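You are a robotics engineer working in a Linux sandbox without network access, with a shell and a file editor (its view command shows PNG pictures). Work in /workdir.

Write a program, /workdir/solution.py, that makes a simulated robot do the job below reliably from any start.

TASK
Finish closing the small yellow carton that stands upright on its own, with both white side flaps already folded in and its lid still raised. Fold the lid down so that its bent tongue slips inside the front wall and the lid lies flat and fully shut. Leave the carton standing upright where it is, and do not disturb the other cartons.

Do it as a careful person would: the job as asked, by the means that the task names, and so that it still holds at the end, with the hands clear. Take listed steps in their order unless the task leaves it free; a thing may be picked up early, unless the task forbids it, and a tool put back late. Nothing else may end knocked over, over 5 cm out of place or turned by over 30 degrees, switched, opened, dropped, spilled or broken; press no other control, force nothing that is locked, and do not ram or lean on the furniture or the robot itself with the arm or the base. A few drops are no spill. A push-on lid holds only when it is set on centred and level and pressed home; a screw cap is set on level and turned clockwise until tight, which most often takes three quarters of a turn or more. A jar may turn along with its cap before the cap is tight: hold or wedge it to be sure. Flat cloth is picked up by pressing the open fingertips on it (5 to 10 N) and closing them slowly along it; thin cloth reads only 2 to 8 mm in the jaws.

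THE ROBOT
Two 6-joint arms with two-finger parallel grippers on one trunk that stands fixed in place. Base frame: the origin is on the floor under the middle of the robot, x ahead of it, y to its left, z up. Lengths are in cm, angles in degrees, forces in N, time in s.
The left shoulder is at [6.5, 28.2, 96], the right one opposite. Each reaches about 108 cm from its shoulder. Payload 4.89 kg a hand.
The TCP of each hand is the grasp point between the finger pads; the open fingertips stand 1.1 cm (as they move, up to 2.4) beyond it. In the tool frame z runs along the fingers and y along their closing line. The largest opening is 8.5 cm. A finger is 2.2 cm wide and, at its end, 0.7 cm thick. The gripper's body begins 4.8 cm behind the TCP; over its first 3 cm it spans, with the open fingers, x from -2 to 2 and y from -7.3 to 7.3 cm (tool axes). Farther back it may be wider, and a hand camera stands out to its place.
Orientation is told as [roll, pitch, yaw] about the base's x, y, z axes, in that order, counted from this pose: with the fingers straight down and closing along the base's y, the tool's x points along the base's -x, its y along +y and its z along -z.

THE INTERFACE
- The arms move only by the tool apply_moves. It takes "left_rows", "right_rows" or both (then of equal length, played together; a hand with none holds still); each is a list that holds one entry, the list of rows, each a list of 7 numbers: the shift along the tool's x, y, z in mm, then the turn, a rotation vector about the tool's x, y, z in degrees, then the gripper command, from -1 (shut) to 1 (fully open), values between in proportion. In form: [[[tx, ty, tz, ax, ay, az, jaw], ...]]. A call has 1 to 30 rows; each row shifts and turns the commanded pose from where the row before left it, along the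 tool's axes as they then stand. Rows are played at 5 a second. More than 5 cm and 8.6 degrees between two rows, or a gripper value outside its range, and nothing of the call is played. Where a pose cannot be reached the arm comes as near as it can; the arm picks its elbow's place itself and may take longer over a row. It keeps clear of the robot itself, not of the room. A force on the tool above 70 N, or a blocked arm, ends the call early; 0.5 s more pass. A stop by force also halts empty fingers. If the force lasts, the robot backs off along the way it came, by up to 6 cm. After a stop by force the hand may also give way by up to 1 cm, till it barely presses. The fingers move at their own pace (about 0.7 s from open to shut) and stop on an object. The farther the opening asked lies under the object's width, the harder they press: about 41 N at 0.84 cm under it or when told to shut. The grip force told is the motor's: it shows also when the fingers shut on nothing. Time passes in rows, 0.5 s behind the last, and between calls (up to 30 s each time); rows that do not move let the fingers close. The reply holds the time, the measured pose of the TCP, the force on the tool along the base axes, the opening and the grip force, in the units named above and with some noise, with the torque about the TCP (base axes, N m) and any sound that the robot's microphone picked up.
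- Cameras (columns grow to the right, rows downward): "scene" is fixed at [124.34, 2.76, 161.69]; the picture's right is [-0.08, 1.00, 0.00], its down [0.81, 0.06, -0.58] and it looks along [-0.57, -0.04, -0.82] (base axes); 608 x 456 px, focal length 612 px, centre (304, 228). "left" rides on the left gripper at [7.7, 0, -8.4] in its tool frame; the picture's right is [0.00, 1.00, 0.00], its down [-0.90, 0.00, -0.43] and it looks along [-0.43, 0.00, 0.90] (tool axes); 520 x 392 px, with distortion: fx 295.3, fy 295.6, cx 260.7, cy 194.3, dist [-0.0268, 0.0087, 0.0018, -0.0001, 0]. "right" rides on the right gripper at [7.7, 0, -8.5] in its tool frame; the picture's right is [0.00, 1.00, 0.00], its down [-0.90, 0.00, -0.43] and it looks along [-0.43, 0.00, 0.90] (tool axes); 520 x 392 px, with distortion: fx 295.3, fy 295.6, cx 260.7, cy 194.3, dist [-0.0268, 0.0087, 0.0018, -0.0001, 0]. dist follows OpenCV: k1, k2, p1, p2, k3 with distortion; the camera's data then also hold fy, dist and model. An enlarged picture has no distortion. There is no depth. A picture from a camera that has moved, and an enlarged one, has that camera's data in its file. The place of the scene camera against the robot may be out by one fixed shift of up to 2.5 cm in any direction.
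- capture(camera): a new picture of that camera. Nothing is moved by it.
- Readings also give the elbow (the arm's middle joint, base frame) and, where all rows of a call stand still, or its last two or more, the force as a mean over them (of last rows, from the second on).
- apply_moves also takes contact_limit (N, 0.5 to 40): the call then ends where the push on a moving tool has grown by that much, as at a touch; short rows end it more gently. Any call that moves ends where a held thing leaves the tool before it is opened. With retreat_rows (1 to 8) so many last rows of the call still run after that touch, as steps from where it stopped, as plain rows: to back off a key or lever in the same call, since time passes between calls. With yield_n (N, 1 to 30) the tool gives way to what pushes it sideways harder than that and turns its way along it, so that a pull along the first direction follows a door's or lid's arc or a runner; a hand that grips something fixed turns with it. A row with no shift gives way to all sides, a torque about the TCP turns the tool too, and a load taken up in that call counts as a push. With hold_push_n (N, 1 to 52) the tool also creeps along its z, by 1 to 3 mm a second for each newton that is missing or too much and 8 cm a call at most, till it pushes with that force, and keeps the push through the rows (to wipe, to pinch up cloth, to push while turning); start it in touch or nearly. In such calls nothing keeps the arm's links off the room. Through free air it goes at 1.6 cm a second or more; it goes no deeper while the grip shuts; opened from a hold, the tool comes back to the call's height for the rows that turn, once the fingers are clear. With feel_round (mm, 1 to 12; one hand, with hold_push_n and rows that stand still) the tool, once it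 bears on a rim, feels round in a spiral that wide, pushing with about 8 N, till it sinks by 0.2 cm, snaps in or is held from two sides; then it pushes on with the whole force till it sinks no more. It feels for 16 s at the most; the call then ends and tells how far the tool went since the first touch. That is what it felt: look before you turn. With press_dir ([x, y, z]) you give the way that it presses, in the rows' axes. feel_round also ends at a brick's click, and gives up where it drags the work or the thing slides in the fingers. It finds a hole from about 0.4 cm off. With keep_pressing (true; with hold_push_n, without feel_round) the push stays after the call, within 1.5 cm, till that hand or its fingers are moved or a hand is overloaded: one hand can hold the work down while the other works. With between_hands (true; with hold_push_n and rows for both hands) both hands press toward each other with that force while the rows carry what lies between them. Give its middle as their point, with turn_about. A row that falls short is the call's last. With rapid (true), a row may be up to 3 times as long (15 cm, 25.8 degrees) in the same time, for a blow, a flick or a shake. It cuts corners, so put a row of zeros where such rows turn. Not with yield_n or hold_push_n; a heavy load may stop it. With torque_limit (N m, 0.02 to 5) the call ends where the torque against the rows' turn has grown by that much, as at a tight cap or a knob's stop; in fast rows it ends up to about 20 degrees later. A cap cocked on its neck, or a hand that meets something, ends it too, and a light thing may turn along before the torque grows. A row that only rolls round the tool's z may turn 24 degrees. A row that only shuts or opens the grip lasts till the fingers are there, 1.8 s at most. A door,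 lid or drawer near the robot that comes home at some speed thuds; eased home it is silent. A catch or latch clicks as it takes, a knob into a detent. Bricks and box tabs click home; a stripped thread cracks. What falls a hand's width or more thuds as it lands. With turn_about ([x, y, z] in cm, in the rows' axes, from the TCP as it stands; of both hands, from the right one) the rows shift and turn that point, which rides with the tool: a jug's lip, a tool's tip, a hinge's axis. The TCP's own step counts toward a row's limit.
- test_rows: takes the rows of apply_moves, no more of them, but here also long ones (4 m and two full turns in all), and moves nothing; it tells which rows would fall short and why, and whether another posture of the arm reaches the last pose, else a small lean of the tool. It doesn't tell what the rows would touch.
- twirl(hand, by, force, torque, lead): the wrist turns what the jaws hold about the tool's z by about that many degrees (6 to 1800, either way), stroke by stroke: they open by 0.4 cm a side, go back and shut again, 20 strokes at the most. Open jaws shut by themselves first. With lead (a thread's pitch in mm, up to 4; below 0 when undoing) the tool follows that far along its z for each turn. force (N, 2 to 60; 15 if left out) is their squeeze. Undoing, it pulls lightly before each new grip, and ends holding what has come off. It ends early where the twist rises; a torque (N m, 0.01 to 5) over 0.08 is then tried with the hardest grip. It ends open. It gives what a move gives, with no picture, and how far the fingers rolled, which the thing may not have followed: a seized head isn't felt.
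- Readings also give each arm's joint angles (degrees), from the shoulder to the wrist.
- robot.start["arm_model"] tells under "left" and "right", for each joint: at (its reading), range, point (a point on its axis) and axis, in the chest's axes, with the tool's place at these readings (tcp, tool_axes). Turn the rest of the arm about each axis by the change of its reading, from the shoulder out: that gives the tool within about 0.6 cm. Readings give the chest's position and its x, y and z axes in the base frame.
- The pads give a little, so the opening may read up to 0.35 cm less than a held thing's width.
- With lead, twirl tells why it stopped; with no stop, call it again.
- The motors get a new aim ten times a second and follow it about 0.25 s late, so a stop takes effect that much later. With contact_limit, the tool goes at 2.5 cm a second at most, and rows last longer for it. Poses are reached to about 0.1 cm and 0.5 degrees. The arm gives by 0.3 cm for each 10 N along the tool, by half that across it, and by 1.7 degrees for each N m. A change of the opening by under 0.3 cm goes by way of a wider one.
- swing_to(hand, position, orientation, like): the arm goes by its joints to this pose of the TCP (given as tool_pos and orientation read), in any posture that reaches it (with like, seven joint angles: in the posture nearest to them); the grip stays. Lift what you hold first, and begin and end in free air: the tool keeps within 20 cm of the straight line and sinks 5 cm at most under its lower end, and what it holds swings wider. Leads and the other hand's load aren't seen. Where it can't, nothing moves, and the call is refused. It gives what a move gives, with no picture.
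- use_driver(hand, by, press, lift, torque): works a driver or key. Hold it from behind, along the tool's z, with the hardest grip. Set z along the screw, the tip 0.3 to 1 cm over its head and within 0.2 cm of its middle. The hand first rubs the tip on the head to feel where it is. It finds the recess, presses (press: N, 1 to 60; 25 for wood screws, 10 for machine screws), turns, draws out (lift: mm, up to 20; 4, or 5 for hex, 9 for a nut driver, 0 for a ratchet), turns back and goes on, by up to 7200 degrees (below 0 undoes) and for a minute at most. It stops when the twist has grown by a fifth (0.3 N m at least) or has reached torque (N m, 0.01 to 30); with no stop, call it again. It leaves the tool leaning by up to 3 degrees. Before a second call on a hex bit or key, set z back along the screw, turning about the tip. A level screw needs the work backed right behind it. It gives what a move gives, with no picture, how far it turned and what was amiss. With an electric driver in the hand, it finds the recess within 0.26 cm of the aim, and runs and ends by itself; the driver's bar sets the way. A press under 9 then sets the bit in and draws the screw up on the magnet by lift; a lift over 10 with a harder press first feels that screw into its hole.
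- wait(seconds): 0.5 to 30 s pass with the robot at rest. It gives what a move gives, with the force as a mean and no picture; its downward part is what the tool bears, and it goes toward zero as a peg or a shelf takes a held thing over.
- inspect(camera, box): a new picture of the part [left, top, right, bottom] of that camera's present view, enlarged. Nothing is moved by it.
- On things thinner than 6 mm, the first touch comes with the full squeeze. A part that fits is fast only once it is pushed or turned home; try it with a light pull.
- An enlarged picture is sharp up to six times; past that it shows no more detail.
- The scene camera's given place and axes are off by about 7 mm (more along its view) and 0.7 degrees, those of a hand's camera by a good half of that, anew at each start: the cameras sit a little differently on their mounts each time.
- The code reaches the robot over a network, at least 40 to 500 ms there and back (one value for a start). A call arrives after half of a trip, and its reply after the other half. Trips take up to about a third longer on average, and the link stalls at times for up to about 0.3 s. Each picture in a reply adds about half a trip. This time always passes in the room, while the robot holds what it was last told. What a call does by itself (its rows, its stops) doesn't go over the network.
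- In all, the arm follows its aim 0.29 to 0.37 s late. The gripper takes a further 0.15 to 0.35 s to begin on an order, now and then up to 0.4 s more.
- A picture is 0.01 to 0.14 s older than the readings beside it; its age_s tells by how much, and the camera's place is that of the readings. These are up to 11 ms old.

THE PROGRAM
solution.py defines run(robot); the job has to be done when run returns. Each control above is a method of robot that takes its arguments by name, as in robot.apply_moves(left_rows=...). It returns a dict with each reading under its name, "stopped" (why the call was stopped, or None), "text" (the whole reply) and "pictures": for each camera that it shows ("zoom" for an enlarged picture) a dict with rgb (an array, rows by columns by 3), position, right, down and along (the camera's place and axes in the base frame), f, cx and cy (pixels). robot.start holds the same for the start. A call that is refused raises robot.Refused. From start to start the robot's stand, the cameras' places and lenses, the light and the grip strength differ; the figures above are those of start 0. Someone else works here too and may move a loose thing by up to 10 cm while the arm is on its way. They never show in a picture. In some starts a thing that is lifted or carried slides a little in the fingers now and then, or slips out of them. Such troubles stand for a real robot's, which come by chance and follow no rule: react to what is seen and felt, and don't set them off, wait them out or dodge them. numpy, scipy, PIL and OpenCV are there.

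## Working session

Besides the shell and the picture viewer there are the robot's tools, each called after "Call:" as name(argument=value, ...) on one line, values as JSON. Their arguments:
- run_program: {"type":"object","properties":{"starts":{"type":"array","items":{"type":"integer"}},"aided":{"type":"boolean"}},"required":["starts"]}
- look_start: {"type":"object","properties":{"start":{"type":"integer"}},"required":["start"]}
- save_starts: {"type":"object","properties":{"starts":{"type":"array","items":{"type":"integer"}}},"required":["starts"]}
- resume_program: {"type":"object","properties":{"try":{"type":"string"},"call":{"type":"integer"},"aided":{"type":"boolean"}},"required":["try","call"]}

Start 0 reads:
time: 0.0
left_tool_pos: [65.64, 30.84, 104.61]
left_orientation: [0.0, 0.0, 0.0]
left_contact_force: [-0.6, -0.5, -0.8]
left_wrist_torque: [0.03, 0.0, 0.0]
left_finger_gap: 8.52
left_gripper_force: 0.1
left_joint angles: [-2.2, 14.8, 0.0, 87.4, 102.2, 90.0, -2.2]
left_elbow: [16.93, 41.51, 137.18]
right_tool_pos: [65.41, -35.21, 106.53]
right_orientation: [-0.2, -0.1, 0.0]
right_contact_force: [0.3, 0.1, -0.3]
right_wrist_torque: [-0.01, 0.0, -0.02]
right_finger_gap: 8.54
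right_gripper_force: 0.1
right_joint angles: [-6.4, 13.1, 0.0, 86.7, 99.9, 90.2, -6.4]
right_elbow: [15.68, -42.25, 137.39]
chest position: [0.01, -0.01, 95.98]
chest axes: [[1.0, -0.0002, 0.0], [0.0002, 1.0, 0.0], [0.0, 0.0, 1.0]]
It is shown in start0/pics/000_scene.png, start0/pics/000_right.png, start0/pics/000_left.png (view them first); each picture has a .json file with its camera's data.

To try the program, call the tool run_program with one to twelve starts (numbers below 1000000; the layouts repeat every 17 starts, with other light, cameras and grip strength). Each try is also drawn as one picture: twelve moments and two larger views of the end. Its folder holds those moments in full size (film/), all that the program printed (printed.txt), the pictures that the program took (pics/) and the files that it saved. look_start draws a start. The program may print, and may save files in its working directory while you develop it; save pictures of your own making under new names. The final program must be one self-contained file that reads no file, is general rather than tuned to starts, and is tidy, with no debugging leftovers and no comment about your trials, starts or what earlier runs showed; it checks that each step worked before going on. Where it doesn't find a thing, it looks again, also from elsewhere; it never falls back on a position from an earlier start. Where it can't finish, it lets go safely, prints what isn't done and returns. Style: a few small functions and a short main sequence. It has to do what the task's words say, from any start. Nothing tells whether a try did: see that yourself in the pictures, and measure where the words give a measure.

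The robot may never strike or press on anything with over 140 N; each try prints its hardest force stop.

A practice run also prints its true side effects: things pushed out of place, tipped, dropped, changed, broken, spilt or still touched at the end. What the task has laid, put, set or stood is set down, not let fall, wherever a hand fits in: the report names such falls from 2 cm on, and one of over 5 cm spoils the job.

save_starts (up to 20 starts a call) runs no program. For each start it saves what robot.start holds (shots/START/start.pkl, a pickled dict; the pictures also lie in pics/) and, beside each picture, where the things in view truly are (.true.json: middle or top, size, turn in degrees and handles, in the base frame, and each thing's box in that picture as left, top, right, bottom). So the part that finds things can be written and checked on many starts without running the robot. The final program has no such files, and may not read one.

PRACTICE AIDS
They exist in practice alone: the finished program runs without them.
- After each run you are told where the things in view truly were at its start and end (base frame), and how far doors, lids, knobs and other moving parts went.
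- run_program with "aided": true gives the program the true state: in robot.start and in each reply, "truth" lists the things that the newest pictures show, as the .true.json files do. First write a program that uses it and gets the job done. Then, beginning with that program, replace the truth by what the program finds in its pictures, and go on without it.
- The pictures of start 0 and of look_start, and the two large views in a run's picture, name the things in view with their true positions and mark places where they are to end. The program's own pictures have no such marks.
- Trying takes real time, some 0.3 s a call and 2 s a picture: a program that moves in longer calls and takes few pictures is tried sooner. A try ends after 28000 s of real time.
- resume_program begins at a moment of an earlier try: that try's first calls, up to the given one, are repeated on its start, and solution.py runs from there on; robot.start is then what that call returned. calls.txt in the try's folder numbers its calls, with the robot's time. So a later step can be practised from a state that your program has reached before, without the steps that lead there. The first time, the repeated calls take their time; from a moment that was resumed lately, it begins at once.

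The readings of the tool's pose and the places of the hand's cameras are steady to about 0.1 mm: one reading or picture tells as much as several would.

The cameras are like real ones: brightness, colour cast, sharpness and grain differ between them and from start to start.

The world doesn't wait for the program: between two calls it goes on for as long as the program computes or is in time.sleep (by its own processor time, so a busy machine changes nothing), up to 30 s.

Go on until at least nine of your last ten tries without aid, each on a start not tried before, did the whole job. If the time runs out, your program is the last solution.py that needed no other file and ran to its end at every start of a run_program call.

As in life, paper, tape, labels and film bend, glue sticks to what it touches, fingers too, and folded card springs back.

```bash
cd /workdir; ls -laR . | head -50; cat start0/pics/*.json
```

```text
.:
total 16
drwxr-xr-x  4 agent agent 4096 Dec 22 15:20 .
drwxr-xr-x 22 root  root  4096 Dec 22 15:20 ..
drwxr-xr-x  2 agent agent 4096 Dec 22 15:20 pics
drwxr-xr-x  3 agent agent 4096 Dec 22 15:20 start0

./pics:
total 8
drwxr-xr-x 2 agent agent 4096 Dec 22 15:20 .
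drwxr-xr-x 4 agent agent 4096 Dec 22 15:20 ..

./start0:
total 12
drwxr-xr-x 3 agent agent 4096 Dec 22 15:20 .
drwxr-xr-x 4 agent agent 4096 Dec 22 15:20 ..
drwxr-xr-x 2 agent agent 4096 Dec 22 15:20 pics

./start0/pics:
total 900
drwxr-xr-x 2 agent agent   4096 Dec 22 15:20 .
drwxr-xr-x 3 agent agent   4096 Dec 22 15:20 ..
-rw-r--r-- 1 agent agent    273 Jan  1  1970 000_left.json
-rw-r--r-- 1 agent agent 263020 Jan  1  1970 000_left.png
-rw-r--r-- 1 agent agent    273 Jan  1  1970 000_right.json
-rw-r--r-- 1 agent agent 264438 Jan  1  1970 000_right.png
-rw-r--r-- 1 agent agent    196 Jan  1  1970 000_scene.json
-rw-r--r-- 1 agent agent 367479 Jan  1  1970 000_scene.png
{"position": [58.02, 30.78, 113.06], "right": [-0.0011, 1.0, -0.0005], "down": [0.9026, 0.0013, 0.4305], "along": [0.4305, 0.0001, -0.9026], "f": 295.3, "cx": 260.7, "cy": 194.3, "fy": 295.6, "dist": [-0.0268, 0.0087, 0.0018, -0.0001, 0], "model": "radial", "age_s": 0.052}{"position": [57.75, -35.21, 115.02], "right": [-0.0017, 1.0, -0.0037], "down": [0.902, 0.0031, 0.4317], "along": [0.4317, -0.0026, -0.902], "f": 295.3, "cx": 260.7, "cy": 194.3, "fy": 295.6, "dist": [-0.0268, 0.0087, 0.0018, -0.0001, 0], "model": "radial", "age_s": 0.057}{"position": [124.34, 2.76, 161.69], "right": [-0.0766, 0.9971, 0.0], "down": [0.8149, 0.0626, -0.5762], "along": [-0.5745, -0.0441, -0.8173], "f": 611.6, "cx": 304.0, "cy": 228.0, "age_s": 0.056}
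```

View /workdir/start0/pics/000_scene.png

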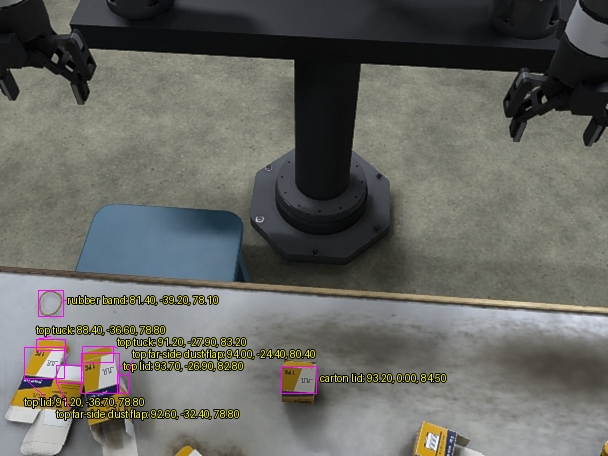

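View /workdir/start0/pics/000_right.png

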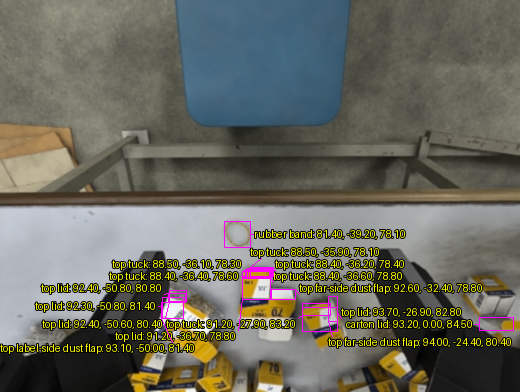

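View /workdir/start0/pics/000_left.png

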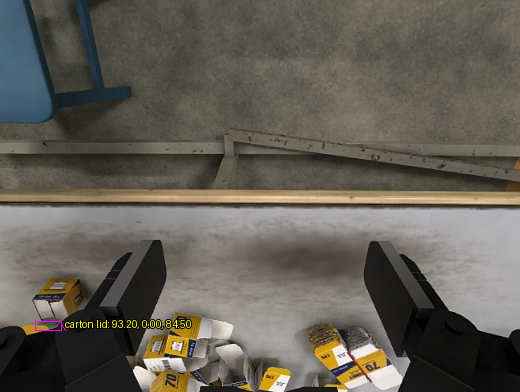

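Call:
save_starts(starts=[0,1,2,3,4,5,6,7,8,9,10,11,12,13,14,15,16])

```text
shots/0: start.pkl, pics/000_scene.true.json, pics/000_right.true.json, pics/000_left.true.json
shots/1: start.pkl, pics/000_scene.true.json, pics/000_right.true.json, pics/000_left.true.json
shots/2: start.pkl, pics/000_scene.true.json, pics/000_right.true.json, pics/000_left.true.json
shots/3: start.pkl, pics/000_scene.true.json, pics/000_right.true.json, pics/000_left.true.json
shots/4: start.pkl, pics/000_scene.true.json, pics/000_right.true.json, pics/000_left.true.json
shots/5: start.pkl, pics/000_scene.true.json, pics/000_right.true.json, pics/000_left.true.json
shots/6: start.pkl, pics/000_scene.true.json, pics/000_right.true.json, pics/000_left.true.json
shots/7: start.pkl, pics/000_scene.true.json, pics/000_right.true.json, pics/000_left.true.json
shots/8: start.pkl, pics/000_scene.true.json, pics/000_right.true.json, pics/000_left.true.json
shots/9: start.pkl, pics/000_scene.true.json, pics/000_right.true.json, pics/000_left.true.json
shots/10: start.pkl, pics/000_scene.true.json, pics/000_right.true.json, pics/000_left.true.json
shots/11: start.pkl, pics/000_scene.true.json, pics/000_right.true.json, pics/000_left.true.json
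shots/12: start.pkl, pics/000_scene.true.json, pics/000_right.true.json, pics/000_left.true.json
shots/13: start.pkl, pics/000_scene.true.json, pics/000_right.true.json, pics/000_left.true.json
shots/14: start.pkl, pics/000_scene.true.json, pics/000_right.true.json, pics/000_left.true.json
shots/15: start.pkl, pics/000_scene.true.json, pics/000_right.true.json, pics/000_left.true.json
shots/16: start.pkl, pics/000_scene.true.json, pics/000_right.true.json, pics/000_left.true.json
```

Call:
look_start(start=1)

```text
time: 0.0
left_tool_pos: [64.12, 26.27, 104.18]
left_orientation: [0.0, 0.0, 0.0]
left_contact_force: [-0.5, -0.1, -0.1]
left_wrist_torque: [0.02, 0.02, 0.01]
left_finger_gap: 8.51
left_gripper_force: 0.1
left_joint angles: [2.3, 14.3, 0.0, 88.7, 103.0, 90.0, 2.3]
left_elbow: [16.43, 40.85, 137.02]
right_tool_pos: [50.89, -23.5, 106.29]
right_orientation: [0.0, 0.0, 0.0]
right_contact_force: [-0.7, -0.3, -0.5]
right_wrist_torque: [0.01, 0.0, 0.0]
right_finger_gap: 8.52
right_gripper_force: 0.1
right_joint angles: [6.4, -2.3, 0.0, 104.0, 101.7, 90.0, 6.4]
right_elbow: [4.09, -41.75, 138.4]
chest position: [0.0, 0.0, 96.0]
chest axes: [[1.0, -0.0002, 0.0], [0.0002, 1.0, 0.0], [0.0, 0.0, 1.0]]
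pictures: runs/002_start1/pics/000_scene.png, runs/002_start1/pics/000_right.png, runs/002_start1/pics/000_left.png
```

```bash
cd /workdir; cat shots/0/pics/000_scene.true.json | head -c 5000; echo; python3 -c "
import pickle
d=pickle.load(open('shots/0/start.pkl','rb'))
for k,v in d.items():
    if k!='pictures': print(k,':',v)
    else:
        for c,p in v.items(): print(c,{a:(b if a!='rgb' else b.shape) for a,b in p.items()})
"; nproc; free -g; pip list 2>/dev/null
```

```text
{"time_s": 0.0, "things": [{"name": "carton lid", "centre": [93.2, 0.0, 84.5], "handles": [[92.7, 0.0, 85.6]], "moves": "turns", "axis": [0.0, -1.0, 0.0], "pivot": [94.2, 0.0, 82.5], "now": 25.0, "shut_open": [90.0, 0.0], "box": [281, 366, 316, 393]}, {"name": "rubber band", "centre": [81.4, -39.2, 78.1], "size": [4.6, 3.5, 0.3], "yaw": 22.0, "tilt": 0, "foot_top_z": [78.0, 78.3], "box": [38, 290, 63, 316]}, {"name": "top tuck", "centre": [91.2, -27.9, 83.2], "handles": [[90.8, -28.0, 83.2]], "moves": "turns", "axis": [0.37, -0.93, 0.0], "pivot": [91.8, -27.7, 83.1], "now": 0.0, "shut_open": [90.0, 0.0], "box": [82, 346, 113, 362]}, {"name": "top tuck", "centre": [88.4, -36.6, 78.8], "handles": [[88.1, -36.5, 78.7]], "moves": "turns", "axis": [-0.04, -1.0, 0.0], "pivot": [89.1, -36.6, 78.7], "now": 0.0, "shut_open": [90.0, 0.0], "box": [36, 339, 65, 350]}, {"name": "top tuck", "centre": [88.4, -36.4, 78.6], "handles": [[88.1, -36.4, 78.6]], "moves": "turns", "axis": [-0.08, -1.0, 0.0], "pivot": [89.1, -36.5, 78.6], "now": 0.0, "shut_open": [90.0, 0.0]}, {"name": "top tuck", "centre": [88.4, -36.2, 78.4], "handles": [[88.1, -36.2, 78.4]], "moves": "turns", "axis": [-0.12, -0.99, 0.0], "pivot": [89.1, -36.3, 78.4], "now": 0.0, "shut_open": [90.0, 0.0]}, {"name": "top tuck", "centre": [88.5, -36.1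, 78.3], "handles": [[88.1, -36.0, 78.2]], "moves": "turns", "axis": [-0.15, -0.99, 0.0], "pivot": [89.1, -36.2, 78.2], "now": 0.0, "shut_open": [90.0, 0.0]}, {"name": "top tuck", "centre": [88.5, -35.9, 78.1], "handles": [[88.1, -35.8, 78.1]], "moves": "turns", "axis": [-0.19, -0.98, 0.0], "pivot": [89.1, -36.0, 78.1], "now": 0.0, "shut_open": [90.0, 0.0]}, {"name": "top lid", "centre": [93.7, -26.9, 82.8], "handles": [[92.6, -27.3, 82.9]], "moves": "turns", "axis": [0.37, -0.93, 0.0], "pivot": [95.7, -26.1, 82.5], "now": -8.0, "shut_open": [90.0, 0.0], "box": [81, 353, 119, 393]}, {"name": "top lid", "centre": [91.2, -36.7, 78.8], "handles": [[90.0, -36.6, 78.7]], "moves": "turns", "axis": [-0.04, -1.0, 0.0], "pivot": [93.4, -36.8, 78.7], "now": 0.0, "shut_open": [90.0, 0.0], "box": [24, 347, 64, 378]}, {"name": "top far-side dust flap", "centre": [92.6, -32.4, 78.8], "handles": [[92.0, -32.3, 78.7]], "moves": "turns", "axis": [-0.04, -1.0, 0.0], "pivot": [93.7, -32.4, 78.7], "now": 0.0, "shut_open": [90.0, 0.0], "box": [56, 365, 83, 382]}, {"name": "top lid", "centre": [92.3, -50.8, 81.4], "handles": [[91.5, -51.8, 81.7]], "moves": "turns", "axis": [-0.78, 0.63, 0.0], "pivot": [93.7, -49.1, 81.1], "now": 10.0, "shut_open": [90.0, 0.0]}, {"name": "top far-side dust flap", "centre": [94.0, -24.4, 80.4], "handles": [[93.5, -24.7, 80.3]], "moves": "turns", "axis": [0.03, -0.06, 1.0], "pivot": [94.9, -23.9, 80.3], "now": 10.0, "shut_open": [90.0, 0.0], "box": [117, 374, 128, 393]}, {"name": "top label-side dust flap", "centre": [93.1, -50.0, 81.4], "handles": [[92.7, -50.3, 81.4]], "moves": "turns", "axis": [0.78, -0.63, 0.0], "pivot": [93.7, -49.1, 81.1], "now": -12.0, "shut_open": [90.0, 0.0]}, {"name": "top lid", "centre": [92.4, -50.8, 80.8], "handles": [[91.6, -51.7,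 80.9]], "moves": "turns", "axis": [-0.77, 0.63, 0.0], "pivot": [93.8, -49.1, 80.8], "now": 2.0, "shut_open": [90.0, 0.0]}, {"name": "top lid", "centre": [92.4, -50.6, 80.4], "handles": [[91.6, -51.6, 80.4]], "moves": "turns", "axis": [-0.77, 0.64, 0.0], "pivot": [93.8, -48.9, 80.4], "now": -0.0, "shut_open": [90.0, 0.0]}]}
stopped : None
text : time: 0.0
left_tool_pos: [65.64, 30.84, 104.61]
left_orientation: [0.0, 0.0, 0.0]
left_contact_force: [-0.6, -0.5, -0.8]
left_wrist_torque: [0.03, 0.0, 0.0]
left_finger_gap: 8.52
left_gripper_force: 0.1
left_joint angles: [-2.2, 14.8, 0.0, 87.4, 102.2, 90.0, -2.2]
left_elbow: [16.93, 41.51, 137.18]
right_tool_pos: [65.41, -35.21, 106.53]
right_orientation: [-0.2, -0.1, 0.0]
right_contact_force: [0.3, 0.1, -0.3]
right_wrist_torque: [-0.01, 0.0, -0.02]
right_finger_gap: 8.54
right_gripper_force: 0.1
right_joint angles: [-6.4, 13.1, 0.0, 86.7, 99.9, 90.2, -6.4]
right_elbow: [15.68, -42.25, 137.39]
chest position: [0.01, -0.01, 95.98]
chest axes: [[1.0, -0.0002, 0.0], [0.0002, 1.0, 0.0], [0.0, 0.0, 1.0]]
time : 0.0
left_tool_pos : [65.64, 30.84, 104.61]
left_orientation : [0.0, 0.0, 0.0]
left_contact_force : [-0.6, -0.5, -0.8]
left_wrist_torque : [0.03, 0.0, 0.0]
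left_finger_gap : 8.52
left_gripper_force : 0.1
left_joint angles : [-2.2, 14.8, 0.0, 87.4, 102.2, 90.0, -2.2]
left_elbow : [16.93, 41.51, 137.18]
right_tool_pos : [65.41, -35.21, 106.53]
right_orientation : [-0.2, -0.1, 0.0]
right_contact_force : [0.3, 0.1, -0.3]
right_wrist_torque : [-0.01, 0.0, -0.02]
right_finger_gap : 8.54
right_gripper_force : 0.1
right_joint angles : [-6.4, 13.1, 0.0, 86.7, 99.9, 90.2, -6.4]
right_elbow : [15.68, -42.25, 137.39]
chest position : [0.01, -0.01, 95.98]
chest axes : [[1.0, -0.0002, 0.0], [0.0002, 1.0, 0.0], [0.0, 0.0, 1.0]]
scene {'position': array([124.34,   2.76, 161.69]), 'right': array([-0.0766,  0.9971,  0.    ]), 'down': array([ 0.8149,  0.0626, -0.5762]), 'along': array([-0.5745, -0.0441, -0.8173]), 'f': 611.6, 'cx': 304.0, 'cy': 228.0, 'age_s': 0.056, 'rgb': (456, 608, 3)}
right {'position': array([ 57.75, -35.21, 115.02]), 'right': array([-0.0017,  1.    , -0.0037]), 'down': array([0.902 , 0.0031, 0.4317]), 'along': array([ 0.4317, -0.0026, -0.902 ]), 'f': 295.3, 'cx': 260.7, 'cy': 194.3, 'fy': 295.6, 'dist': array([-0.0268,  0.0087,  0.0018, -0.0001,  0.    ]), 'model': 'radial', 'age_s': 0.057, 'rgb': (392, 520, 3)}
left {'position': array([ 58.02,  30.78, 113.06]), 'right': array([-1.1e-03,  1.0e+00, -5.0e-04]), 'down': array([0.9026, 0.0013, 0.4305]), 'along': array([ 4.305e-01,  1.000e-04, -9.026e-01]), 'f': 295.3, 'cx': 260.7, 'cy': 194.3, 'fy': 295.6, 'dist': array([-0.0268,  0.0087,  0.0018, -0.0001,  0.    ]), 'model': 'radial', 'age_s': 0.052, 'rgb': (392, 520, 3)}
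arm_model : {'left': {'at': [-2.18, 14.8, 0.0, 87.41, 102.22, 89.98, -2.18], 'range': [[-170.0, 170.0], [-95.0, 112.0], [0.0, 0.0], [2.0, 164.0], [-66.0, 273.0], [-170.0, 170.0], [-175.0, 175.0]], 'point': [[6.0, 42.0, 0.0], [6.52, 28.21, 0.0], [6.52, 28.21, 0.0], [16.87, 41.71, 41.09], [55.16, 43.17, 32.8], [55.64, 30.48, 32.8], [65.64, 30.85, 22.8]], 'axis': [[0.0, 0.0, -1.0], [-0.038, 0.9993, 0.0], [0.0, 0.0, 0.0], [-0.038, 0.9993, 0.0], [0.038, -0.9993, 0.0], [0.9993, 0.038, 0.0002], [-0.0002, 0.0003, 1.0]], 'slides': [False, False, False, False, False, False, False], 'tcp': [65.64, 30.85, 8.6], 'tool_axes': [[-1.0, 0.0, -0.0002], [0.0, 1.0, -0.0003], [0.0002, -0.0003, -1.0]]}, 'right': {'at': [-6.35, 13.11, 0.0, 86.65, 99.87, 90.17, -6.37], 'range': [[-170.0, 170.0], [-95.0, 112.0], [0.0, 0.0], [2.0, 164.0], [-66.0, 273.0], [-170.0, 170.0], [-175.0, 175.0]], 'point': [[6.0, -42.0, 0.0], [7.53, -28.29, 0.0], [7.53, -28.29, 0.0], [15.66, -42.37, 41.39], [54.05, -46.65, 34.75], [55.46, -34.02, 34.75], [65.41, -35.16, 24.77]], 'axis': [[0.0, 0.0, 1.0], [0.1107, 0.9939, 0.0], [0.0, 0.0, 0.0], [0.1107, 0.9939, 0.0], [-0.1107, -0.9939, 0.0], [-0.9939, 0.1107, -0.0019], [0.0016, -0.0032, -1.0]], 'slides': [False, False, False, False, False, False, False], 'tcp': [65.43, -35.21, 10.56], 'tool_axes': [[-1.0, -0.0004, -0.0016], [-0.0004, 1.0, -0.0032], [0.0016, -0.0032, -1.0]]}}
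2
               total        used        free      shared  buff/cache   available
Mem:               3           0           3           0           0           3
Swap:              0           0           0
```

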